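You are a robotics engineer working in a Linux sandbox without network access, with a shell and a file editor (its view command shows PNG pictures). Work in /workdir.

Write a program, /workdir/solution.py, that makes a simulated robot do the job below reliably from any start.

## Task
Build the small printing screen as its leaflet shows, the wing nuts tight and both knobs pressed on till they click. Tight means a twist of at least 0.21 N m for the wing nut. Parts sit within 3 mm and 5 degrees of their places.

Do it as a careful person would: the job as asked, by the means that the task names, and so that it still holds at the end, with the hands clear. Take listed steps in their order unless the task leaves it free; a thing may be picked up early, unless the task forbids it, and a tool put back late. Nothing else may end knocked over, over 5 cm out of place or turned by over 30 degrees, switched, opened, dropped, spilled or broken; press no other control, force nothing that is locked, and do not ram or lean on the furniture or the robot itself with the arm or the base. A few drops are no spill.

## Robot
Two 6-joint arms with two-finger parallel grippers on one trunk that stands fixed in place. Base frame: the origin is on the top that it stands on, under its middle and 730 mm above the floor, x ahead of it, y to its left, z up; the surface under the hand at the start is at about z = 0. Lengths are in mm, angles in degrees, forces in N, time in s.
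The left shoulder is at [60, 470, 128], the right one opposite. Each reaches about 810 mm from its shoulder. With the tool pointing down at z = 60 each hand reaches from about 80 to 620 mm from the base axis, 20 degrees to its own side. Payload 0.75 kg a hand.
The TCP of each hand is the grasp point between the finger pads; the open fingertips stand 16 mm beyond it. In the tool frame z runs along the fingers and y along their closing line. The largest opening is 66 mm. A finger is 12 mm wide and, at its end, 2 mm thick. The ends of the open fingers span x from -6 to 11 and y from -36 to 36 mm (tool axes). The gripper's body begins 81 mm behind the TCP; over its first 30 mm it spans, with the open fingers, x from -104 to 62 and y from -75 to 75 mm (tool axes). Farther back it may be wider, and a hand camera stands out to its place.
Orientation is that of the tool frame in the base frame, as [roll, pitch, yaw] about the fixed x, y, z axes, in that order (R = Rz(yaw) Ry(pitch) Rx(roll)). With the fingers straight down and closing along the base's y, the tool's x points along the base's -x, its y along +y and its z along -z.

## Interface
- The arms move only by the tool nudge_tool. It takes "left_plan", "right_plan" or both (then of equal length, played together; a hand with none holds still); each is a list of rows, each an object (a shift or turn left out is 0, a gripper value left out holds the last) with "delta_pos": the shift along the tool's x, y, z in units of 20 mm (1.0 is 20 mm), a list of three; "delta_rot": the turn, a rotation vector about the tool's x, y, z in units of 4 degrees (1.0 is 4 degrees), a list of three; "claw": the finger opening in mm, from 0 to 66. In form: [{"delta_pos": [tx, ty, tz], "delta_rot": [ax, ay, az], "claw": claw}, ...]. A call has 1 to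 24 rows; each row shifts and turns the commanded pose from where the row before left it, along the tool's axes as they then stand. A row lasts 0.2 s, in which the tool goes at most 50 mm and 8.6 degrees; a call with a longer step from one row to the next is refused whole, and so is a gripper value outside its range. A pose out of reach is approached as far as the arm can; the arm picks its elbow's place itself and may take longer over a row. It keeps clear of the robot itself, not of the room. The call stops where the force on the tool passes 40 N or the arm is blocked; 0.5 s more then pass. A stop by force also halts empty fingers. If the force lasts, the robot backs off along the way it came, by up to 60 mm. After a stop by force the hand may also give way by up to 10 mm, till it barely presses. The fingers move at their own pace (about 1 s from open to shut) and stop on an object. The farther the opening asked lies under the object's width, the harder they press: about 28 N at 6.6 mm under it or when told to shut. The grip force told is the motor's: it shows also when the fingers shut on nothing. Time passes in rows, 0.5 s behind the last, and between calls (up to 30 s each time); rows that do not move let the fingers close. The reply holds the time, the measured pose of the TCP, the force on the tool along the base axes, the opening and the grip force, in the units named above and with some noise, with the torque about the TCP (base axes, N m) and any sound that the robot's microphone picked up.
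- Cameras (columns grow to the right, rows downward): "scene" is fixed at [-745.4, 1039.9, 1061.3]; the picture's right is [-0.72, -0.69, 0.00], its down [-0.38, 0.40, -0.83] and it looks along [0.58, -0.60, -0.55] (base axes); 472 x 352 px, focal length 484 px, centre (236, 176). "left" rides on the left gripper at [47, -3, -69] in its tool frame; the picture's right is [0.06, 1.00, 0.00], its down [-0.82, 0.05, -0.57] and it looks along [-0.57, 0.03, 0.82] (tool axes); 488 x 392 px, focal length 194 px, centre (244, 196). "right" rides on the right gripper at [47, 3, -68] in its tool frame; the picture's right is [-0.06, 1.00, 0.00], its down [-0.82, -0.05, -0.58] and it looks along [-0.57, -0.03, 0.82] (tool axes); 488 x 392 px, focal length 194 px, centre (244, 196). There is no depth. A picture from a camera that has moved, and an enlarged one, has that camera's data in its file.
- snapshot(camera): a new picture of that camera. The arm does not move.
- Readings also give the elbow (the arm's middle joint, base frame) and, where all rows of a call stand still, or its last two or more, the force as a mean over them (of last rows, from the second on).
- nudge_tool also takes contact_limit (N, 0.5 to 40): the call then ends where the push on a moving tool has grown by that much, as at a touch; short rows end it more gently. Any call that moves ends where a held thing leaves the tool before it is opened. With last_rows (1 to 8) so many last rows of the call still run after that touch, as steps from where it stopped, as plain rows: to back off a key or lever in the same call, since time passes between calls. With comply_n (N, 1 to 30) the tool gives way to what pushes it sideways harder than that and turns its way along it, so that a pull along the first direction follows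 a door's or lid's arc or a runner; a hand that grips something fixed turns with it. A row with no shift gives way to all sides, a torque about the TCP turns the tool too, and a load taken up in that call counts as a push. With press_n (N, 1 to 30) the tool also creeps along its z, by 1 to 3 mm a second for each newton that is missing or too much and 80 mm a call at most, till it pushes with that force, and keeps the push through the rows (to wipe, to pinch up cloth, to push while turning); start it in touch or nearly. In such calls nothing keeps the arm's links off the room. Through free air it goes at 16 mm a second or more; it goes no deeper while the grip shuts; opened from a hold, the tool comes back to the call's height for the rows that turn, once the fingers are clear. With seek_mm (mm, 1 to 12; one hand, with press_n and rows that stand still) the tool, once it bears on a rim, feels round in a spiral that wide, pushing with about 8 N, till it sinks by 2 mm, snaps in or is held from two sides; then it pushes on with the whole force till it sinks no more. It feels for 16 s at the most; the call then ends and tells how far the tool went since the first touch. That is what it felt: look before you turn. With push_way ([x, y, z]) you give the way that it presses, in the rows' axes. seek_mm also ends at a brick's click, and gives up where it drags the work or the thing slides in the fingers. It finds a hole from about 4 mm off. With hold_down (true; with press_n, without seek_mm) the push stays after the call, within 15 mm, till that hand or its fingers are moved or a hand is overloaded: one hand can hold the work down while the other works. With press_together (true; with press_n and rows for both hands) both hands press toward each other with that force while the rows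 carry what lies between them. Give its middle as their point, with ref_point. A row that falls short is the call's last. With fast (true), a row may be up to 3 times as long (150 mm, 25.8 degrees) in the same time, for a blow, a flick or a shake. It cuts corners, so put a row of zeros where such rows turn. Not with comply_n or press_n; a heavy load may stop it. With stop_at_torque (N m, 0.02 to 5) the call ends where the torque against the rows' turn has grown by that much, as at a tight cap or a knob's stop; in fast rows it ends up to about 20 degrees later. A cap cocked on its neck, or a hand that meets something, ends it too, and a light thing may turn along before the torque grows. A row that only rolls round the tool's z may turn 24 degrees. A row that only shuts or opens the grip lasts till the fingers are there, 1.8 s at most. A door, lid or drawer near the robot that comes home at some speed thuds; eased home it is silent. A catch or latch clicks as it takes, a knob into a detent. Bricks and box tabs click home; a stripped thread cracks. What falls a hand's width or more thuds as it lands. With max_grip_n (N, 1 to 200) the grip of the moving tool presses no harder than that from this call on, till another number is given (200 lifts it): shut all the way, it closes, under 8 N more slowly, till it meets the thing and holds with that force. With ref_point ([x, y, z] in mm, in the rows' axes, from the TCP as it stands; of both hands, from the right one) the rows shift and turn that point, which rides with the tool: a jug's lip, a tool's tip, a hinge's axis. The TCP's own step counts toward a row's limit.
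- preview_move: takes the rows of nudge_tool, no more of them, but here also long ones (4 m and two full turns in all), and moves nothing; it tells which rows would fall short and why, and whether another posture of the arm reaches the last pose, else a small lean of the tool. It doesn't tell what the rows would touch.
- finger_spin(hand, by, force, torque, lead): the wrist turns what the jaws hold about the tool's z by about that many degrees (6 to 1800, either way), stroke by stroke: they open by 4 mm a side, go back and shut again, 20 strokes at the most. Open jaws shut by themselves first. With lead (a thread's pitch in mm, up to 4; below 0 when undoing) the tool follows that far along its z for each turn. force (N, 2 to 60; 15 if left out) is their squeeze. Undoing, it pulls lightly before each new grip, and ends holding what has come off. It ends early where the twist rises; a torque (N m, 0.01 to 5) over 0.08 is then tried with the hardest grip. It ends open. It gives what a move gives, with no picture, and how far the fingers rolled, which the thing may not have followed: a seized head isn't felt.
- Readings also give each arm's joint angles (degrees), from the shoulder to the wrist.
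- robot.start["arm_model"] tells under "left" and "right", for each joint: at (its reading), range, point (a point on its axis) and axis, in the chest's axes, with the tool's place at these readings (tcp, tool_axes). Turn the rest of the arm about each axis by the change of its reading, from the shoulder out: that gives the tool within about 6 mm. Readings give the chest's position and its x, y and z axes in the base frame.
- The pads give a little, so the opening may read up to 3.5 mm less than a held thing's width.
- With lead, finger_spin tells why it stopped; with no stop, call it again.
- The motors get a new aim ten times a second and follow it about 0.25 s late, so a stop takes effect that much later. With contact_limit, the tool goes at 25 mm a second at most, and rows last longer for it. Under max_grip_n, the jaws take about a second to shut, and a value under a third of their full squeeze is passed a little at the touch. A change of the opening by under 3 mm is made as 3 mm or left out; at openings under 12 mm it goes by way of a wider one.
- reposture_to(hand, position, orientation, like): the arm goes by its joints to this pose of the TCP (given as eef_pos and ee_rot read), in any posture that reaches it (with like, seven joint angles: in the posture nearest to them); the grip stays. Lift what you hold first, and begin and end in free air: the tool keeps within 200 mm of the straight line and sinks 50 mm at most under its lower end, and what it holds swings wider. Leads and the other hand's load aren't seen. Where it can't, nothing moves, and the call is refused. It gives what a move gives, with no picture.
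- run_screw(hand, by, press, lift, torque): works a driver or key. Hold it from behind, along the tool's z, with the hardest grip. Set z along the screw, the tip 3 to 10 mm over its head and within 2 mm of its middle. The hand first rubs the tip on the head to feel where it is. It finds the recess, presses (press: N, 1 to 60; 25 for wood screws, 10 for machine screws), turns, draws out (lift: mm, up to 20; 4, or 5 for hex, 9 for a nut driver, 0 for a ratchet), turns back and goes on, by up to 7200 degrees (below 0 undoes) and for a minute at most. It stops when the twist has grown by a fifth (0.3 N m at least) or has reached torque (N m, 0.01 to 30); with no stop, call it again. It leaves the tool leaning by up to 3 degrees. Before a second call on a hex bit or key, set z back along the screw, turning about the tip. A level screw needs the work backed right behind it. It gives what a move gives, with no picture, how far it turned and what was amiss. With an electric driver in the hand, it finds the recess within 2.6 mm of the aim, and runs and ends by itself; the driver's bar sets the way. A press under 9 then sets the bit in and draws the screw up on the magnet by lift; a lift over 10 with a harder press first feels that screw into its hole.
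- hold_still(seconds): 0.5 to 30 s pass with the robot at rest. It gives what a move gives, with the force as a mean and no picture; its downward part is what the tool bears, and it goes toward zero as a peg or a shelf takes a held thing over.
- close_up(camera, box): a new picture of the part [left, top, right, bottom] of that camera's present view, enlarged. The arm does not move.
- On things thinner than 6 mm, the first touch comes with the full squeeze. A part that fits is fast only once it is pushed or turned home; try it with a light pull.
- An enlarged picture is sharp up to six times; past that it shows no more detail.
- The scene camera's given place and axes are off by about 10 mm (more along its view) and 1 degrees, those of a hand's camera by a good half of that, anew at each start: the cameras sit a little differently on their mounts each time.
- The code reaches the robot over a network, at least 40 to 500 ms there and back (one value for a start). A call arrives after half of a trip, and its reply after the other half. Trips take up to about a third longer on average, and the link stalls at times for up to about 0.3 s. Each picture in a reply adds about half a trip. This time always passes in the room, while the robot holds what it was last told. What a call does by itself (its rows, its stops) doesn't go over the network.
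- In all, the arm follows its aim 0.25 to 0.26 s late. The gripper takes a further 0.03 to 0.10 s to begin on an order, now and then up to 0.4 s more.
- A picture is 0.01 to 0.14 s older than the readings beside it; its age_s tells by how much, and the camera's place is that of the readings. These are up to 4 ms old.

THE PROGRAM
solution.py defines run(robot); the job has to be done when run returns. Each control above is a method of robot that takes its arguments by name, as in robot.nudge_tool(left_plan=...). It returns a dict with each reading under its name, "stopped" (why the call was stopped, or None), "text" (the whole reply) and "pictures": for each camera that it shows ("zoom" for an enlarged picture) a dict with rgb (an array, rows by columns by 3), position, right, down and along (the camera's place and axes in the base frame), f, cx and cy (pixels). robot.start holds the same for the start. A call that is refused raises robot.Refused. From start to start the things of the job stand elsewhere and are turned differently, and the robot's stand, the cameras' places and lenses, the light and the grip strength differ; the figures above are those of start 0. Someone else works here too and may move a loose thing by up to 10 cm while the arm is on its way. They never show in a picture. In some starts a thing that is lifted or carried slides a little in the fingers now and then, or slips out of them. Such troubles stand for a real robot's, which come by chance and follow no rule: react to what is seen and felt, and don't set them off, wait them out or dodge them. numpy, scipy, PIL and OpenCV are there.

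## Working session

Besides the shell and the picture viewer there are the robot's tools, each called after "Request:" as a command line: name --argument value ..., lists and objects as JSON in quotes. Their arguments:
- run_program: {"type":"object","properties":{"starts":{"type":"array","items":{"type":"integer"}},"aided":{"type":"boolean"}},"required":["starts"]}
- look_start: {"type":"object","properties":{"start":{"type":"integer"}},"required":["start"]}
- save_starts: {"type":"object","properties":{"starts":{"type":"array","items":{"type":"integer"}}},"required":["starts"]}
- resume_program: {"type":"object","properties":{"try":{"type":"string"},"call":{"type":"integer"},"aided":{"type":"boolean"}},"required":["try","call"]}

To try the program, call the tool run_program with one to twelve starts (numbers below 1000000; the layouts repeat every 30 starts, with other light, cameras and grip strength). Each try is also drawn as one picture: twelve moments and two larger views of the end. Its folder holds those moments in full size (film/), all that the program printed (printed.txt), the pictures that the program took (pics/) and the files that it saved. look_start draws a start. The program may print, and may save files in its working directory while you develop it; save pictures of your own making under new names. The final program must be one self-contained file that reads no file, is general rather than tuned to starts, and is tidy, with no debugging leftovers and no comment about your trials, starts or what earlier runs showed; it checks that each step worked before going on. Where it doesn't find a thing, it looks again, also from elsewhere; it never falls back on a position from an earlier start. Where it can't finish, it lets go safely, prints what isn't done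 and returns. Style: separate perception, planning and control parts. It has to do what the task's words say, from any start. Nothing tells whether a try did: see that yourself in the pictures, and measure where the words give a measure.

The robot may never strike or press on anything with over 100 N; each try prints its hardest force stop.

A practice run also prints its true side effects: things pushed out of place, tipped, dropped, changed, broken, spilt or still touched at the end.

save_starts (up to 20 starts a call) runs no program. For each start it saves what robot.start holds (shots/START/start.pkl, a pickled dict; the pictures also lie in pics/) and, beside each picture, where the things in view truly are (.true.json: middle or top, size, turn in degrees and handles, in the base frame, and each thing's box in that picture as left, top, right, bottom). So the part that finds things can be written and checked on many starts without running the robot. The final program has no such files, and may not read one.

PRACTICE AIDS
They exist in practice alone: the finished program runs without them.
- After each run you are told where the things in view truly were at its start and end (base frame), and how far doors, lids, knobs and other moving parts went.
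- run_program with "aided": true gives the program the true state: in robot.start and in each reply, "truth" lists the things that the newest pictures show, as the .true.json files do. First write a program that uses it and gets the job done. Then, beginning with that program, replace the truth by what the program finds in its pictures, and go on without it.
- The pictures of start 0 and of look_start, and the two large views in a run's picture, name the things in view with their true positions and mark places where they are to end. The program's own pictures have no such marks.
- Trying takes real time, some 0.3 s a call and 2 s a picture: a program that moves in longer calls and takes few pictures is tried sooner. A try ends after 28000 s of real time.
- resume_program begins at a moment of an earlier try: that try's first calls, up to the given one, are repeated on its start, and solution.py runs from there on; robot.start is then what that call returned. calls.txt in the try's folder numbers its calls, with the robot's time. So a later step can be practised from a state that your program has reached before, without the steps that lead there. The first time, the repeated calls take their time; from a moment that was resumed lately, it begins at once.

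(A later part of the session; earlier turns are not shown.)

```bash
cd /workdir; sed -n 1,330p src/i_skills.py
```

```text
# ======================================================================================
# Control: looking at, taking, carrying and placing parts
# ======================================================================================

NUT_GRIP_HEIGHT = 18.5
TWIST_WANTED = 0.38
STEADYING_FORCE = 10.0
MOST_DIPS = 14


class Missed(Exception):
    """A step did not turn out as planned; the parts must be looked for again."""


class Turned(Missed):
    """A part is there, but lies in a way that calls for another grip."""


def around(T, kind, margin=9.0):
    """Points round a part, to frame a close-up."""
    return apply(T, kind.middle + (kind.corners - kind.middle) * (1 + 2 * margin / kind.size))


def pin_tips(kind, goal):
    return apply(goal, pin_places(kind) + (0, 0, kind.drop + 10 * (kind is SHORT_BAR)))


def round_point(p, half):
    """Points round a place, to frame a close-up."""
    return p + half * np.array(list(itertools.product((-1, 1), repeat=3)))


def level_x(tool):
    """The level direction from the fingers toward the camera's side."""
    return unit(tool[:3, 0] * (1, 1, 0))


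class Hand:
    """The skills of one arm."""

    def __init__(self, arm, scene):
        self.arm, self.scene, self.side, self.room = arm, scene, arm.side, arm.room
        self.part, self.held, self.width, self.origin = None, None, 0.0, None
        self.parked = False

    # ---- moving ----

    def load(self):
        tips = fingertips(round(self.arm.gap))
        return tips if self.part is None else np.vstack([tips, apply(self.held, self.part.kind.corners)])

    def raised(self, tool, height=CARRY_HEIGHT):
        """The pose over this one at which fingers and load are at least this high, and a bar somewhat higher."""
        height += 14 * bool(self.part and self.part.kind in BARS)
        return self.arm.above(tool, max(0, height - apply(tool, self.load())[:, 2].min()))

    def rise(self, height=CARRY_HEIGHT):
        arm = self.arm
        if not arm.in_step:
            arm.sync()
        if self.raised(arm.tool, height)[2, 3] > arm.tool[2, 3] + 4:
            arm.line(self.raised(arm.tool, height))

    def travel(self, goal, claw=None):
        """Goes up, over everything, and down to the goal."""
        arm, self.parked = self.arm, False
        miss = pose_error(goal, arm.tool)
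        if norm(miss[:2]) > 15 or norm(miss[3:]) > 8 or not arm.in_step:
            self.rise()
            arm.swing(self.raised(goal), 30.0, claw=claw, load=self.load())
            arm.sync()
        if norm(pose_error(goal, arm.tool)) > 2.5 or claw is not None and abs(arm.gap - claw) > 2:
            arm.line(goal, claw=claw)

    def park(self):
        if not self.parked:
            self.rise(115)
            self.arm.swing(from_shoulder(self.side, 14, 320, 230), load=self.load())
            self.parked = True

    # ---- looking ----

    def check_pose(self, part, least):
        """Fits a part's pose anew from where the hand is; tells whether it was there."""
        kind = part.kind
        picture = self.arm.look() if kind in BARS else self.arm.look_closely(around(part.pose, kind, 11))
        fit = refit(picture, kind, part.pose, self.scene.before(part))
        keep('check', picture, (kind.model, fit.pose))
        note('check', kind.name, fit.quality, fit.count, pose_error(fit.pose, part.pose))
        if fit.quality > least:
            part.pose = fit.pose
        return fit.quality > least

    def inspect(self, part, view):
        """Finds out what a roughly known small part is and how it lies; tells whether one was there."""
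        p, scene = part.middle, self.scene
        self.travel(view, 66)
        picture = self.arm.look_closely(p + WASHER.corners * (2.8, 2.8, 8) - (0, 0, 10))
        missing = [kind for kind in SMALL_PARTS if scene.open_seats(kind)]
        found = small_part_at(picture, p, scene.floors_near(p), missing, part.kind, scene.blockers([part], -1.0))
        keep('inspect', picture, *([(found.kind.model, found.pose)] if found else []))
        note('inspect', self.side, part.kind.name, p, *([found.kind.name, found.middle - p, tilt_of(found.pose)] if found else []))
        if found:
            part.kind, part.pose, part.seen_closely = found.kind, found.pose, True
        return bool(found)

    def measure_hold(self, pictures):
        """Fits where the part sits between the fingers."""
        fit = fit_in_fingers([picture.relative_to(picture.tool) for picture in pictures], self.part.kind, self.held)
        keep('hold', pictures[-1].relative_to(pictures[-1].tool), (self.part.kind.model, fit.pose))
        note('hold', fit.quality, fit.count, pose_error(fit.pose, self.held))
        found = fit.quality > (0.56 if self.part.kind in BARS else 0.35)
        self.held = fit.pose if found else self.held
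        return found

    def frame_of_hold(self):
        """Points that frame the held part for a close-up; of a bar, the end beyond the fingers."""
        kind, now = self.part.kind, self.arm.tool @ self.held
        far_end = min(apply(now, pin_places(kind)), key=lambda p: p @ level_x(self.arm.tool))
        return round_point(far_end + 12 * UP, 18) if kind in BARS else around(now, kind, 7)

    def look_at_hold(self):
        self.check_hold()
        wide = [self.arm.look()] if self.part.kind in BARS else []
        return self.measure_hold(wide + [self.arm.look_closely(self.frame_of_hold())])

    def things_before_panel(self, modelled):
        held = [(self.part.kind.model, self.arm.tool @ self.held, 0.7)] if self.part else []
        return held + self.scene.blockers([self.part] + modelled)

    def measure_panel(self, pictures):
        """Fits the panel's pose as this arm sees it from here."""
        scene = self.scene
        model, modelled = scene.assembly()
        blockers, start = self.things_before_panel(modelled), levelled(scene.panel, 0)
        search = (6, 4, 3, 2, 1.2, 0.7, 0.4)
        fit = fit_model(pictures, model, start, (0.5, 0.5, 3, 5, 5, 2), search, None, blockers)
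        if fit.quality < 0.75:
            starts = [shift(x, y) @ start for x, y in rectangle(7, 7)] + [start @ pose(rot_z(turn)) for turn in (-4, 4)]
            again = best_fit(pictures, model, starts, (0.5, 0.5, 4, 8, 8, 2), search, blockers)
            fit = again if again.quality > fit.quality + 0.05 else fit
        keep('panel', pictures[0], (model, fit.pose))
        note('panel', fit.quality, fit.count, pose_error(fit.pose, start))
        if fit.quality < 0.45:
            raise Missed("the panel is not where it was")
        scene.move_panel(fit.pose)

    # ---- taking and letting go ----

    def grasp(self, part, grip):
        """Shuts the fingers on a part, after a last look at it from just above."""
        arm, kind, before = self.arm, part.kind, part.pose
        self.travel(arm.above(grip.tool_for(before), 45), grip.opening)
        if not self.check_pose(part, 0.68 if kind in BARS else 0.5):
            part.seen_closely = kind in BARS
            raise Missed(f"a {kind.name} is not where it was")
        if norm(pose_error(part.pose, before)[3:]) > 20 and kind not in (WASHER, KNOB):
            raise Turned(f"a {kind.name} has been turned")
        tool = shift(*(part.middle - apply(before, kind.middle))) @ grip.tool_for(before)
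        if kind in BARS or kind is NUT:
            tool = turned_about(part.middle, rot_z(pose_error(part.pose, before)[5])) @ tool
        clear = part.blocks()[0][3] + 4 - apply(tool, fingertips(grip.opening))[:, 2].min()
        arm.come_down(tool, 1.8 if kind in BARS else 1.2, clear, 1.5 * grip.touch)
        if grip.touch:
            arm.relax()
        note('at grip', pose_error(tool, arm.tool))
        arm.set_grip(0)
        note('gripped', arm.gap, arm.squeeze, pose_error(tool, arm.tool))
        if not grip.holds(arm.gap):
            raise Missed(f"the fingers did not close on a {kind.name}")
        self.part, self.width, self.origin = part, arm.gap, part.pose
        self.held = squared(kind, inverse(arm.tool) @ part.pose)

    def take(self, part, grip):
        """Lifts a part; a bar may sag in the fingers and is then lifted higher."""
        self.grasp(part, grip)
        self.rise()
        self.width = self.arm.gap if abs(self.arm.gap - self.width) < 5 else self.width
        self.check_hold()
        if part.kind in BARS:
            self.look_at_hold()
            self.rise()

    def check_hold(self):
        if abs(self.arm.gap - self.width) > 3.5:
            self.part = None
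            raise Missed("a part slipped out of the fingers")

    def release(self, spare=13):
        self.part.pose = self.arm.tool @ self.held
        self.part = None
        self.arm.set_grip(min(self.width + spare, 66))

    def put(self, goal, look=True):
        """Sets the held part down so that it has this pose when it is let go."""
        arm, kind, planned = self.arm, self.part.kind, goal @ inverse(self.held)
        floor = self.scene.floor_under(apply(goal, kind.middle), [self.part])
        self.travel(arm.above(planned, 30))
        if look:
            self.look_at_hold()
        for share in (1, 0.66, 0.33, 0):
            tool = blend(planned, goal @ inverse(self.held), share)
            lowest = min(kind.model.lowest(tool @ self.held), apply(tool, fingertips(round(arm.gap)))[:, 2].min())
            tool = shift(z=floor - lowest) @ tool
            if self.room.reachable(self.side, tool, 1):
                break
        arm.come_down(tool, 3.0, beyond=1.5)
        note('put', share, pose_error(tool, arm.tool), 'tilt', tilt_of(arm.tool @ self.held))
        arm.relax()
        tipping = kind in BARS and abs(tool[2, 1]) > 0.45
        self.release(8 if tipping else 13)
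        if tipping:
            self.back_out()
        self.rise()

    def back_out(self):
        """Draws a banked hand level away from a bar: the upper finger tips it over, the lower one slides out."""
        arm = self.arm
        away = -unit(arm.tool[:3, 1] * (1, 1, 0)) * np.sign(arm.tool[2, 1])
        for distance in (38, 28, 18):
            goal = shift(*distance * away + 2 * UP) @ arm.tool
            if self.room.reachable(self.side, goal, 1):
                return arm.line(goal, 6)

    def pull_panel(self, bar, grip, goal):
        """Slides the panel to a goal by one of its bars."""
        arm, scene = self.arm, self.scene
        self.grasp(bar, grip)
        self.part, start = None, levelled(scene.panel, 0)
        handle = inverse(start) @ shift(z=2) @ arm.tool
        miss = pose_error(goal, start)
        count = int(max(norm(miss[:2]) / 8, abs(miss[5]) / 2)) + 1
        arm.follow([arm.joints(blend(start, goal, t) @ handle) for t in np.r_[0, eased(count)]], rest=1)
        arm.dip(2)
        scene.move_panel(levelled(arm.tool @ inverse(handle), 0))
        arm.set_grip(grip.opening)
        self.rise(100)
        self.measure_panel([arm.look()])

    # ---- mounting ----

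    def view_of_pins(self, goal):
        """A pose near a goal from which the camera looks as steeply as it can past the held part at the nearest pin."""
        kind, seated = self.part.kind, goal @ inverse(self.held)
        over, ahead = shift(z=kind.drop + (22 if kind in BARS else 16)) @ seated, level_x(seated)
        camera = over @ self.arm.calibration.mount()
        to_tip = max(pin_tips(kind, goal), key=lambda tip: tip @ ahead) - camera[:3, 3]
        slant = max(np.degrees(np.arctan2(-camera[:3, 2] @ ahead, -camera[2, 2])) - 35, -12 * (kind in BARS))
        along = to_tip @ ahead - to_tip[2] * np.tan(np.radians(slant))
        if kind in BARS:
            inward = unit((self.scene.panel - goal)[:3, 3] * (1, 1, 0))
            offsets = [share * along * ahead + aside * inward for share in (1, 0.7, 0) for aside in (26, -26)]
        else:
            offsets = [min(share * along, -17) * ahead for share in (1, 0.7, 0)]
        views = (shift(*offset) @ over for offset in offsets)
        return next((view for view in views if self.room.reachable(self.side, view, 1)), self.arm.above(seated, kind.drop + 22))

    def aim(self, seat):
        """Measures the held part and its pins from one place; `seat` is its goal in the panel's frame.

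        Returns that goal as this arm sees it.
        """
        kind, arm, scene = self.part.kind, self.arm, self.scene
        self.travel(self.view_of_pins(scene.panel @ seat))
        self.check_hold()
        pictures = [arm.look()]
        self.measure_panel(pictures)
        goal = scene.panel @ seat
        subjects = [round_point(tip, 9) for tip in pin_tips(kind, goal) if pictures[0].inside(pictures[0].project(tip), 8)]
        pictures += [arm.look_closely(points) for points in subjects + [self.frame_of_hold()]]
        if not self.measure_hold([pictures[0], pictures[-1]]):
            raise Missed(f"the {kind.name} in the fingers can't be made out")
        carriers = scene.mounted(SHORT_BAR) if kind is KNOB else []
        hiding = [(kind.model, arm.tool @ self.held, 0.7)] + scene.blockers([self.part] + carriers, 0.0)
        spread = (0.1, 0.1, 0.4 if kind in BARS else 0.01, 1.2, 1.2, 1.0 if kind in BARS else 0.05)
        starts = [goal] + [shift(x, y) @ goal for x, y in rectangle(1.3, 1.3)]
        fit = best_fit(pictures[1:-1], kind.pins, starts, spread, (2, 1.3, 0.8, 0.5, 0.3), hiding)
        keep('pins', pictures[1], (kind.pins, fit.pose))
        keep('pinsb', pictures[-2], (kind.pins, fit.pose))
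        note('pins', len(pictures) - 2, fit.quality, fit.count, pose_error(fit.pose, goal))
        return fit.pose if fit.quality > 0.45 else goal

    def heights_over(self, goal):
        """How far the held part is above its goal, at each pin."""
        places = pin_places(self.part.kind)
        return (apply(self.arm.tool @ self.held, places) - apply(goal, places))[:, 2]

    def set_on_pins(self, goal):
        """Lines the held part up just above the pins and dips it onto them."""
        arm, kind = self.arm, self.part.kind
        entry = shift(z=kind.drop) @ goal @ inverse(self.held)
        pins = apply(self.held, pin_places(kind))
        arm.line(arm.swung_up(entry, 20 if kind in BARS else 14))
        arm.settle(arm.swung_up(entry, 6 if kind in (NUT, KNOB) else 5), 0.7 if kind in BARS else 0.45, pins)
        arm.dip(self.heights_over(goal).mean() - kind.drop + (1 if kind is NUT else 5.5), 5 * (kind is KNOB))

    def depths_on_pins(self, goal):
        """How far the held part has sunk below each pin's tip; a bar that has barely begun to is pressed on."""
        kind = self.part.kind
        self.look_at_hold()
        depths = kind.drop - self.heights_over(goal)
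        note('on pins', -depths, tilt_of(self.arm.tool @ self.held))
        if kind in BARS and 1.2 < depths.max() < 5 and depths.min() < 3.5:
            self.arm.dip(4, 3)
            self.look_at_hold()
            note('pressed on', self.heights_over(goal) - kind.drop, self.arm.push)
        return kind.drop - self.heights_over(goal)

    def slide_to(self, T):
        """Moves the held part, or the place where it was held, straight to a pose."""
        self.arm.line(T @ inverse(self.held), 6)
        note('slid', pose_error(self.arm.tool @ self.held, T))

    def hanging_bar(self, goal):
        """The fit of a bar that has been let go on its studs, where the push may have taken the panel along."""
        kind, ends = self.part.kind, pin_places(self.part.kind)
        pushed = (self.arm.tool @ self.held - goal)[:2, 3]
        heights = [(0, 0), (9, 9), (9, 0), (0, 9), (18, 18), (18, 0), (0, 18)]
        starts = [shift(*share * pushed) @ goal @ pose(rot_y(np.degrees(b - a) / (2 * ends[0, 0])), (0, 0, (a + b) / 2))
                  for a, b in heights for share in (0, 0.5, 1)]
        picture = self.arm.look()
        fit = best_fit([picture], kind.model, starts, (1.5, 1.5, 2, 3, 3, 3), (5, 3, 2, 1.2, 0.7, 0.4))
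        keep('ends', picture, (kind.model, fit.pose))
        note('ends', fit.quality, (apply(fit.pose, ends) - apply(goal, ends))[:, 2], pose_error(fit.pose, goal)[:2])
        return fit

    def seat_bar(self, goal):
        """Lets a bar slide down its studs, pushed outward so that the laps' shoulders clear each other.

        Where an end catches, the bar is lifted a little and pushed away from that end as well.
```

```bash
cd /workdir; sed -n 330,570p src/i_skills.py; cat src/h_arm.py
```

```text
        Where an end catches, the bar is lifted a little and pushed away from that end as well.
        """
        arm, kind, scene = self.arm, self.part.kind, self.scene
        push = outward = unit((goal - scene.panel)[:3, 3] * (1, 1, 0))
        if kind is LONG_BAR:
            self.slide_to(shift(z=14) @ goal)
        height = self.heights_over(goal).mean()
        lifted = shift(z=4 if kind is LONG_BAR and height < 16.5 else max(height, 11.5)) @ goal
        for attempt in range(4):
            self.slide_to(shift(*4.5 * push) @ lifted)
            arm.set_grip(self.width + 16)
            caught = self.hanging_bar(goal)
            if caught.quality < 0.6:
                raise Missed(f"a {kind.name} can't be made out on its studs")
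            dragged = shift(*(caught.pose - goal)[:2, 3])
            scene.move_panel(dragged @ scene.panel)
            goal = dragged @ goal
            ends = (apply(caught.pose, pin_places(kind)) - apply(goal, pin_places(kind)))[:, 2]
            if ends.max() < 3.5:
                return True
            way = np.sign(ends[1] - ends[0]) if abs(ends[1] - ends[0]) > 4 else (-1) ** attempt
            push, lifted = outward + way * goal[:3, 0], shift(z=3.5) @ caught.pose
            self.slide_to(shift(z=-1) @ caught.pose)
            arm.set_grip(0)
            self.held = squared(kind, inverse(arm.tool) @ caught.pose)
            self.slide_to(lifted)
        return False

    def click_in(self, went_too_far):
        """Pushes harder and harder till a click is heard; tells whether one was."""
        arm = self.arm
        for force in range(4, 33, 4):
            if "snap" in arm.sounds or went_too_far() or arm.push > 32:
                break
            arm.dip(1.5, force)
        note('pushed', force, arm.sounds, arm.reply[self.side + "_contact_force"])
        arm.relax()
        return "snap" in arm.sounds

    def hangs_on_thread(self, goal):
        """Whether the washer has stayed close under the held wing nut as that was lifted."""
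        arm = self.arm
        self.check_hold()
        picture = arm.look_closely(around(arm.tool @ self.held, NUT, 12) - 3 * UP)
        self.measure_hold([picture])
        nut = arm.tool @ self.held
        starts = [levelled(T, z) for T in (goal, nut) for z in (goal[2, 3] - WASHER_HEIGHT, nut[2, 3] - 6)]
        washer = best_fit([picture], WASHER.model, starts, (1, 1, 0.01, 1, 1, 2), (3, 2, 1.2, 0.7, 0.4), [(NUT.model, nut, 0.5)])
        keep('lift', picture, (NUT.model, nut), (WASHER.model, washer.pose))
        note('lifted', pose_error(nut, goal)[:3], 'washer', washer.quality, (nut - washer.pose)[:3, 3], arm.push)
        apart = nut[:3, 3] - washer.pose[:3, 3]
        return apart[2] < 9.5 and norm(apart[:2]) < 3.5 if washer.quality > 0.45 else arm.push < -5.5

    def start_nut(self, goal):
        """Turns the held wing nut on the stud's tip, and tries with a light pull whether it has caught."""
        arm = self.arm
        middle, half = arm.slack(arm.q)
        arm.send([arm.q + middle + (0, half[1] / 2, 0, 0, 0, 0)])
        angle = min(120 - arm.q[5], 240)
        if arm.roll(angle, 15):
            raise Missed("a wing nut did not go on its thread")
        down = arm.tool
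        for lift in (7, 10):
            arm.line(shift(z=lift) @ arm.tool)
            if self.hangs_on_thread(goal):
                arm.line(down)
                return True
        if arm.roll(-angle):
            raise Blocked("the hand can't turn back")
        return False

    def bring_home(self, goal):
        """Takes the held part from its pins' tips as far down as it goes in the grip; tells at which pins it went."""
        part = self.part
        if part.kind is NUT:
            return np.array([self.start_nut(goal)])
        depths = self.depths_on_pins(goal)
        entered = (depths > (2 if part.kind in BARS else 1.5)) & (tilt_of(self.arm.tool @ self.held) < 10)
        if part.kind in BARS:
            return entered & self.seat_bar(goal) if entered.all() else (depths > 2) & (depths > depths.min() + 2.5)
        if entered.all() and part.kind is KNOB:
            self.arm.sounds = ""
            self.slide_to(shift(z=2) @ goal)
            part.fast = self.click_in(lambda: self.heights_over(goal)[0] < -4)
        return entered

    def find_pins(self, seat):
        """Dips the held part here and there round its measured pins till it goes on them."""
        arm, kind, search = self.arm, self.part.kind, PinSearch(self.part.kind)
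        lever = np.radians(pin_places(kind)[0, 0]) or 1.0
        for _ in range(MOST_DIPS):
            measured, offset = self.aim(seat), search.best_offset()
            if kind is NUT and (tilt_of(self.held) < 173 or norm(self.held[:2, 3]) > 3.3):
                raise Missed("a wing nut sits askew in the fingers")
            axes = rot_z(yaw_of(measured if kind in BARS else arm.tool))
            goal = shift(*axes[:, :2] @ offset[:2]) @ measured @ pose(rot_z(offset[2] / lever))
            self.set_on_pins(goal)
            landed = pose_error(arm.tool @ self.held, measured)
            landed = np.r_[landed[:3] @ axes[:, :2], landed[5] * lever * (kind in BARS)]
            note('offset', offset, 'landed', landed)
            went_in = self.bring_home(goal)
            if went_in.all():
                return
            search.learn((offset + landed) / 2, went_in)
            arm.line(arm.above(arm.tool, max(kind.drop + 8 - self.heights_over(goal).min(), 0)))
        raise Missed(f"a {kind.name} did not go on")

    def mount(self, index, seat):
        """Puts the held part on the seat with this index; `seat` is its goal in the panel's frame."""
        part = self.part
        self.find_pins(seat)
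        self.arm.relax()
        self.release()
        part.seat = index
        self.rise()
        if not self.sits_right(part):
            part.seat, part.fast, part.seen_closely = None, False, False
            raise Missed(f"a {part.kind.name} does not sit right")
        part.fast |= part.kind in (*BARS, WASHER)

    def sits_right(self, part):
        """Looks whether a part is on its seat; a wing nut may still be high on its thread."""
        kind, scene = part.kind, self.scene
        scene.snap_to_seat(part)
        self.measure_panel([self.arm.look()])
        seen = self.check_pose(part, 0.35) and scene.is_at_seat(part, part.seat)
        note('sits', seen, pose_error(part.pose, scene.seat_pose(kind, part.seat)))
        scene.snap_to_seat(part)
        return seen

    # ---- making fast ----

    def press_on(self, tool):
        """Brings the shut fingertips down on something whose place is tied to the panel."""
        arm, on_panel = self.arm, inverse(self.scene.panel) @ tool
        self.travel(arm.above(tool, 50), 44)
        self.measure_panel([arm.look()])
        tool = self.scene.panel @ on_panel
        arm.set_grip(0)
        arm.come_down(tool, 1.8, 12, 1)
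        note('press on', pose_error(tool, arm.tool))

    def keep_pressing(self):
        if self.arm.push < 0.6 * STEADYING_FORCE:
            self.arm.dip(1, STEADYING_FORCE)
            note('helper', self.arm.push)

    def press_knob(self, knob, tool):
        """Presses a knob home from above."""
        self.arm.sounds = ""
        self.press_on(tool)
        clicked = self.click_in(lambda: self.arm.tool[2, 3] < tool[2, 3] - 6)
        self.rise(90)
        self.arm.set_grip(44)
        knob.fast = True
        if not (self.sits_right(knob) or clicked):
            knob.seat, knob.fast = None, False
            raise Missed("a knob did not click home")

    def over_nut(self, nut, across, height, wrist):
        """The upright tool over a nut, turned by `across` to its wings, with the wrist as near this angle as may be."""
        tools = [tool_pose(nut.pose[:3, 3] + (0, 0, height), yaw_of(nut.pose) + across + flip) for flip in (0, 180)]
        return min(tools, key=lambda tool: abs(solve_joints(self.side, tool)[5] - wrist))

    def find_nut(self, nut, tool):
        """Turns the open hand to a pose's heading and measures the nut from there."""
        arm = self.arm
        turn = solve_joints(self.side, tool)[5] - solve_joints(self.side, arm.tool)[5]
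        if abs(turn) > 3 and arm.roll(turn):
            raise Blocked("the hand can't turn back")
        if not self.check_pose(nut, 0.45):
            raise Missed("a wing nut is not on its stud")
        nut.pose = levelled(nut.pose)

    def close_in(self, tool, across):
        """Brings the open fingers round a nut, unless they are there already."""
        arm = self.arm
        miss = pose_error(tool, arm.tool)
        if abs(miss[5]) > 4 and arm.roll(-miss[5]):
            raise Blocked("the hand can't turn to a wing nut")
        if norm(miss[:2]) > across or abs(miss[2]) > 1.5 or norm(miss[3:5]) > 2:
            arm.come_down(tool, 0.7 * across, min(-miss[2], 22))

    def turn_with(self, nut, action):
        """Does something with the fingers shut on a nut, and keeps track of how far that has turned."""
        arm = self.arm
        arm.set_grip(0)
        before = arm.q[5]
        result = action()
        angle = arm.q[5] - before
        nut.pose = shift(z=-angle / 360) @ nut.pose @ pose(rot_z(-angle))
        note('turned', angle, arm.gap, arm.torque, arm.reply[self.side + "_contact_force"])
        if arm.in_step:
            arm.relax()
        arm.set_grip(44)
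        if not arm.in_step:
            arm.sync()
        return result

    def spin_nut(self, nut):
        """Half a turn by the wings' tips; tells whether the nut met resistance."""
        arm = self.arm
        self.find_nut(nut, self.over_nut(nut, 90, NUT_GRIP_HEIGHT, -65))
        tool = self.over_nut(nut, 90, NUT_GRIP_HEIGHT, arm.q[5])
        self.close_in(tool, 1.4)
        note('spin', pose_error(tool, arm.tool), 'height', nut.pose[2, 3] - self.scene.seat_pose(NUT, nut.seat)[2, 3])
        return bool(self.turn_with(nut, lambda: arm.roll(min(180, 155 - arm.q[5]), 10, stop_at_torque=0.12)))

    def twist_nut(self, nut):
        """Up to a sixth of a turn by the boss, till the twist is well over the least; returns the twist read."""
        arm = self.arm
        self.find_nut(nut, self.over_nut(nut, -15, NUT_GRIP_HEIGHT, -40))
        tool = self.over_nut(nut, -15, NUT_GRIP_HEIGHT, arm.q[5]) @ shift(x=-3.2)
        self.close_in(tool, 1.0)

        def twist_harder():
            unloaded, turned_by, twists = arm.torque, 0, [0.0]
            while turned_by < 66 and min(twists[-2:]) < TWIST_WANTED and twists[-1] < TWIST_WANTED + 0.08:
                step = 6 if twists[-1] < 0.2 else 3 if twists[-1] < TWIST_WANTED else 1
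                turned_by += step
                if arm.roll(step):
                    break
                twists.append(arm.torque)
            note('twist', arm.gap, unloaded, twists)
            return max(twists)
        return self.turn_with(nut, twist_harder)

    def screw_down(self, nut, steady_frame):
        """Runs a started nut down and tightens it; `steady_frame` is called before each turn."""
        resisting = False
        for _ in range(26):
            steady_frame()
            if not resisting:
                resisting = self.spin_nut(nut)
                continue
            twist_read = self.twist_nut(nut)
            if twist_read >= TWIST_WANTED:
                nut.fast = True
                return
            resisting = twist_read > 0.16
        raise Missed("a wing nut does not get tight")
# ======================================================================================
# Control: one arm
# ======================================================================================


COMPLIANCE = np.array([0.126, 0.126, 0.115, 0.7, 0.43, 1.0])
RUN_UP = np.array([0.3, 0.6, 0.6, 0.6, 0.6, 0.6])


class Blocked(Exception):
    """A move could not be planned, or was stopped on its way."""


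def read_pose(reply, side):
    R = Rotation.from_euler("xyz", reply[side + "_ee_rot"], degrees=True).as_matrix()
    return pose(R, reply[side + "_eef_pos"])


class Arm:
    """Moves a hand to true poses, making up for the joints' offsets and their friction."""

    def __init__(self, robot, side, room):
        self.robot, self.side, self.room = robot, side, room
        self.take(robot.start)
        self.calibration = Calibration(side, self.read, camera_pose(robot.start["pictures"][side]))
        self.command = self.read
        self.aim, self.lag, self.in_step = self.q, np.zeros(6), False
        self.sounds, self.pair = "", [self]
        first = robot.start["pictures"][side]
        self.lens = (first["f"], np.array([first["cx"], first["cy"]]), np.array(first["rgb"].shape[1::-1], float))

    def take(self, reply):
        side = self.side
        self.reply = {key: value for key, value in reply.items() if key != "pictures"}
        self.read = read_pose(reply, side)
        self.gap, self.squeeze = reply[side + "_finger_gap"], reply[side + "_finger_force"]
        rough = np.array(reply[side + "_joint angles"])[[0, 1, 3, 4, 5, 6]] * JOINT_SIGN[side]
        weight = 1 / np.array([0.08, 0.08, 0.08, 0.04, 0.04, 0.04])
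        J = jacobian(side, rough) * weight[:, None]
        miss = weight * pose_error(self.read, forward(side, rough))
        self.q = rough + np.linalg.solve(J.T @ J + np.eye(6) / 0.04 ** 2, J.T @ miss)

    @property
    def tool(self):
        return self.calibration.tool(self.q)

    def slack(self, q):
        """Middle and half width of the range of commands within which a joint stays at q."""
        load = gravity_load(self.side, q)
        middle = np.array([0, -0.2, 0, 0, 0, 0]) - load * COMPLIANCE + self.lag
        return middle, np.array([0.17, 0.23 + 0.081 * abs(load[1]), 0.42, 0.16, 0.22, 0.17])

    def joints(self, tool):
        q = self.calibration.joints(tool)
        if not within_limits(q, -3):
            raise Blocked("a pose is out of reach")
        return q

    def rows_to(self, aims):
        """Rows for a list of joint commands, split where a step is too long for one row."""
        rows, command, last = [], self.command, self.aim
        for aim in aims:
            for parts in itertools.count(1):
                poses = [command] + [forward(self.side, q) for q in np.linspace(last, aim, parts + 1)[1:]]
                steps = [inverse(a) @ b for a, b in zip(poses, poses[1:])]
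                turns = [vector_of(step[:3, :3]) for step in steps]
                if max(norm(step[:3, 3]) for step in steps) < 48 and max(map(norm, turns)) < 8.3:
                    break
                if parts > 60:
                    raise Blocked("the command is too far from the joints")
            rows += [({"delta_pos": (step[:3, 3] / 20).tolist(), "delta_rot": (turn / 4).tolist()}, end, q)
                     for step, turn, end, q in zip(steps, turns, poses[1:], np.linspace(last, aim, parts + 1)[1:])]
            command, last = poses[-1], aim
        return rows

    def play(self, rows, **options):
        """Plays rows; tells why they were stopped, if they were. A stop cancels the commands of both arms."""
        try:
            reply = self.robot.nudge_tool(**{self.side + "_plan": rows}, **options)
        except self.robot.Refused as refusal:
            raise Blocked(f"a move was refused ({refusal})") from refusal
        self.sounds += str(reply.get("heard", ""))
        stopped = reply["stopped"] or ("out of reach" in reply["text"] and "the hand fell short of a pose")
        for arm in self.pair:
            arm.take(reply)
            if stopped:
                arm.aim = arm.q + arm.slack(arm.q)[0]
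                arm.command, arm.in_step = forward(arm.side, arm.aim), False
        return stopped

    def send(self, aims, rest=0, claw=None, check=False, **options):
        """Plays joint commands; raises Blocked where the robot stops them."""
        rows = self.rows_to(aims)
        rows += [({}, *(rows[-1][1:] if rows else (self.command, self.aim)))] * rest
        if claw is not None:
            rows[0] = (dict(rows[0][0], claw=float(claw)), *rows[0][1:])
        for k in range(0, len(rows), 24):
            batch = rows[k:k + 24]
            plan = [row for row, _, _ in batch]
            if check and "would fall short" in self.robot.preview_move(**{self.side + "_plan": plan})["text"]:
                raise Blocked("a move would fall short")
            stopped = self.play(plan, **options)
            if stopped:
                raise Blocked(stopped)
            self.command, self.aim = batch[-1][1:]

    def follow(self, path, rest=0, claw=None):
        """Goes through joint readings; each command leads its joint by the friction."""
        aims, last, lead = [], self.q, np.zeros(6)
        for q in path:
            middle, half = self.slack(q)
            lead = np.where(np.abs(q - last) > 0.02, np.sign(q - last), lead)
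            last = np.where(np.abs(q - last) > 0.02, q, last)
            aims.append(q + middle + 0.85 * lead * half)
        self.send(aims, rest, claw, check=norm(path[-1] - self.q) > 8)

    def sync(self):
        """Makes the robot's command known, in free air: where it is, or after a stop a little higher."""
        swung = [forward(self.side, self.q - (0, a, -b, 0, 0, 0)) for a, b in ((2, 0), (6, 4), (12, 8))]
        for goal in [self.command] if self.in_step else [shift(z=15) @ self.read] + swung:
            turn = Rotation.from_matrix(goal[:3, :3]).as_euler("xyz", degrees=True)
            if within_limits(solve_joints(self.side, goal), -3):
                try:
                    self.take(self.robot.reposture_to(hand=self.side, position=goal[:3, 3].tolist(), orientation=turn.tolist(),
                                                      like=list(self.reply[self.side + "_joint angles"])))
                except self.robot.Refused:
                    continue
                self.command, self.aim, self.lag, self.in_step = goal, solve_joints(self.side, goal), np.zeros(6), True
                return

    def line(self, goal, step=10.0, rest=0, claw=None):
        """A straight move that slows down toward its end."""
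        start = self.tool
        miss = pose_error(goal, start)
        count = int(np.ceil(max(norm(miss[:3]) / step, norm(miss[3:]) / 5, 1)))
        self.follow([self.joints(blend(start, goal, t)) for t in eased(count)], rest, claw)

    def swing(self, goal, step=40.0, rest=0, claw=None, load=TIP):
        """A move round the shoulder, for long ways at a safe height."""
        path = self.room.route(self.side, self.q, self.joints(goal), load, step)
        if path is None:
            raise Blocked("no clear way to a pose")
        self.follow(path, rest, claw)

    def above(self, tool, rise):
        """The pose this much higher: straight above, or swung up by the shoulder where that is out of reach."""
        straight = shift(z=rise) @ tool
        if within_limits(self.calibration.joints(straight), 1):
            return straight
        return self.swung_up(tool, rise)

    def swung_up(self, tool, rise):
        q = self.joints(tool)
        q[1] += rise / jacobian(self.side, q)[2, 1]
        return self.calibration.tool(q)

    def settle(self, goal, across, points=((0, 0, 0),), tries=14):
        """Runs up to a pose from above, learning the joints' lag, till these points of the tool are in line."""
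        q, held_up = self.joints(goal), 0
        sinking = np.linalg.solve(jacobian(self.side, q), (0, 0, -6, 0, 0, 0))
        way, run_up = np.where(sinking < -0.15, -1, 1), np.clip(np.abs(sinking), RUN_UP, 1.3)
        for attempt in range(tries + 1):
            low = goal[2, 3] - self.tool[2, 3]
            miss = apply(goal, points) - apply(self.swung_up(self.tool, low), points)
            worst = max(np.linalg.norm(miss * (1, 1, 0.5), axis=1).max() / across, abs(low) / 2.5)
            if worst < 1 + attempt / 12 or attempt == tries:
                break
            held_up = (held_up + 1) * (attempt > 0 and low < -3.5)
            if held_up > 1:
                raise Blocked("the hand rests on something")
            middle, half = self.slack(q)
            self.send([q + middle + way * (half - (2 * half + run_up) * t) for t in (1, 1, 0.5, 0)], rest=1)
            self.lag = np.clip(self.lag + (q - self.q) * max(0.8 / (attempt + 1) ** 0.8, 0.25), -0.9, 0.9)
        note('settled', attempt, worst, self.lag)

    def come_down(self, goal, across, clear=0.0, beyond=0.0):
        """Lowers the tool to a goal or a little beyond; from the height `clear` on it keeps to a straight line."""
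        if clear > 7:
            self.settle(self.above(goal, clear), 1.8, tries=3)
            self.line(self.swung_up(goal, 4))
        self.settle(self.swung_up(goal, 4), across, tries=6)
        self.dip(self.tool[2, 3] - goal[2, 3] + beyond)

    def dip(self, depth, force=0.0):
        """Lowers the tool by the shoulder alone, which keeps it on its line, and presses with this force."""
        goal = self.q.copy()
        goal[1] += depth / -jacobian(self.side, self.q)[2, 1]
        middle, half = self.slack(goal)
        self.send([goal + middle + (0, half[1], 0, 0, 0, 0) + self.give(goal, force)], rest=1)

    def give(self, q, force):
        """How far the commands must lead the joints for the tool to press down with this force."""
        return -COMPLIANCE * np.degrees(jacobian(self.side, q)[2]) * force / 1000

    def roll(self, angle, step=23.0, **options):
        """Turns the tool about its own axis; tells whether it was stopped on the way."""
        count = int(np.ceil(abs(angle) / step))
        stopped = self.play([{"delta_rot": [0, 0, angle / count / 4]}] * count, **options)
        if not stopped:
            self.aim = self.aim + (0, 0, 0, 0, 0, angle)
            self.command = self.command @ pose(rot_z(angle))
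        return stopped

    def relax(self):
        """Takes the push off all joints."""
        self.send([self.q + self.slack(self.q)[0]])

        self.play([{"claw": float(opening)}, {}])
        return self.gap

    @property
    def push(self):
        """The force (N) with which the tool presses down."""
        return self.reply[self.side + "_contact_force"][2]

    @property
    def torque(self):
        """The torque (N m) about the upright axis that resists a clockwise turn."""
        return self.reply[self.side + "_moment"][2]

    def picture_of(self, data, blockers=()):
        q = self.calibration.joints_of_picture(data)
        tool = self.calibration.tool(q)
        picture = Picture(data, tool @ self.calibration.mount(), finger_blockers(tool, self.gap) + list(blockers))
        picture.side, picture.q, picture.tool = self.side, q, tool
        return picture

    def look(self):
        return self.picture_of(self.robot.snapshot(camera=self.side)["pictures"][self.side])

    def enlarged(self, points, camera):
        """The data of a close-up that holds these points, as seen from this camera pose."""
        focus, centre, size = self.lens
        Y = apply(inverse(camera), points)
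        uv = np.clip(focus * Y[:, :2] / np.maximum(Y[:, 2:], 1) + centre, 0, size)
        half = size / 2 * np.clip(((uv.max(0) - uv.min(0) + 6) / size).max(), 1 / 6, 1)
        middle = np.clip((uv.max(0) + uv.min(0)) / 2, half, size - half)
        box = np.r_[middle - half, middle + half].tolist()
        return self.robot.close_up(camera=self.side, box=box)["pictures"]["zoom"]

    def look_closely(self, points):
        return self.picture_of(self.enlarged(points, self.tool @ self.calibration.mount()))
```

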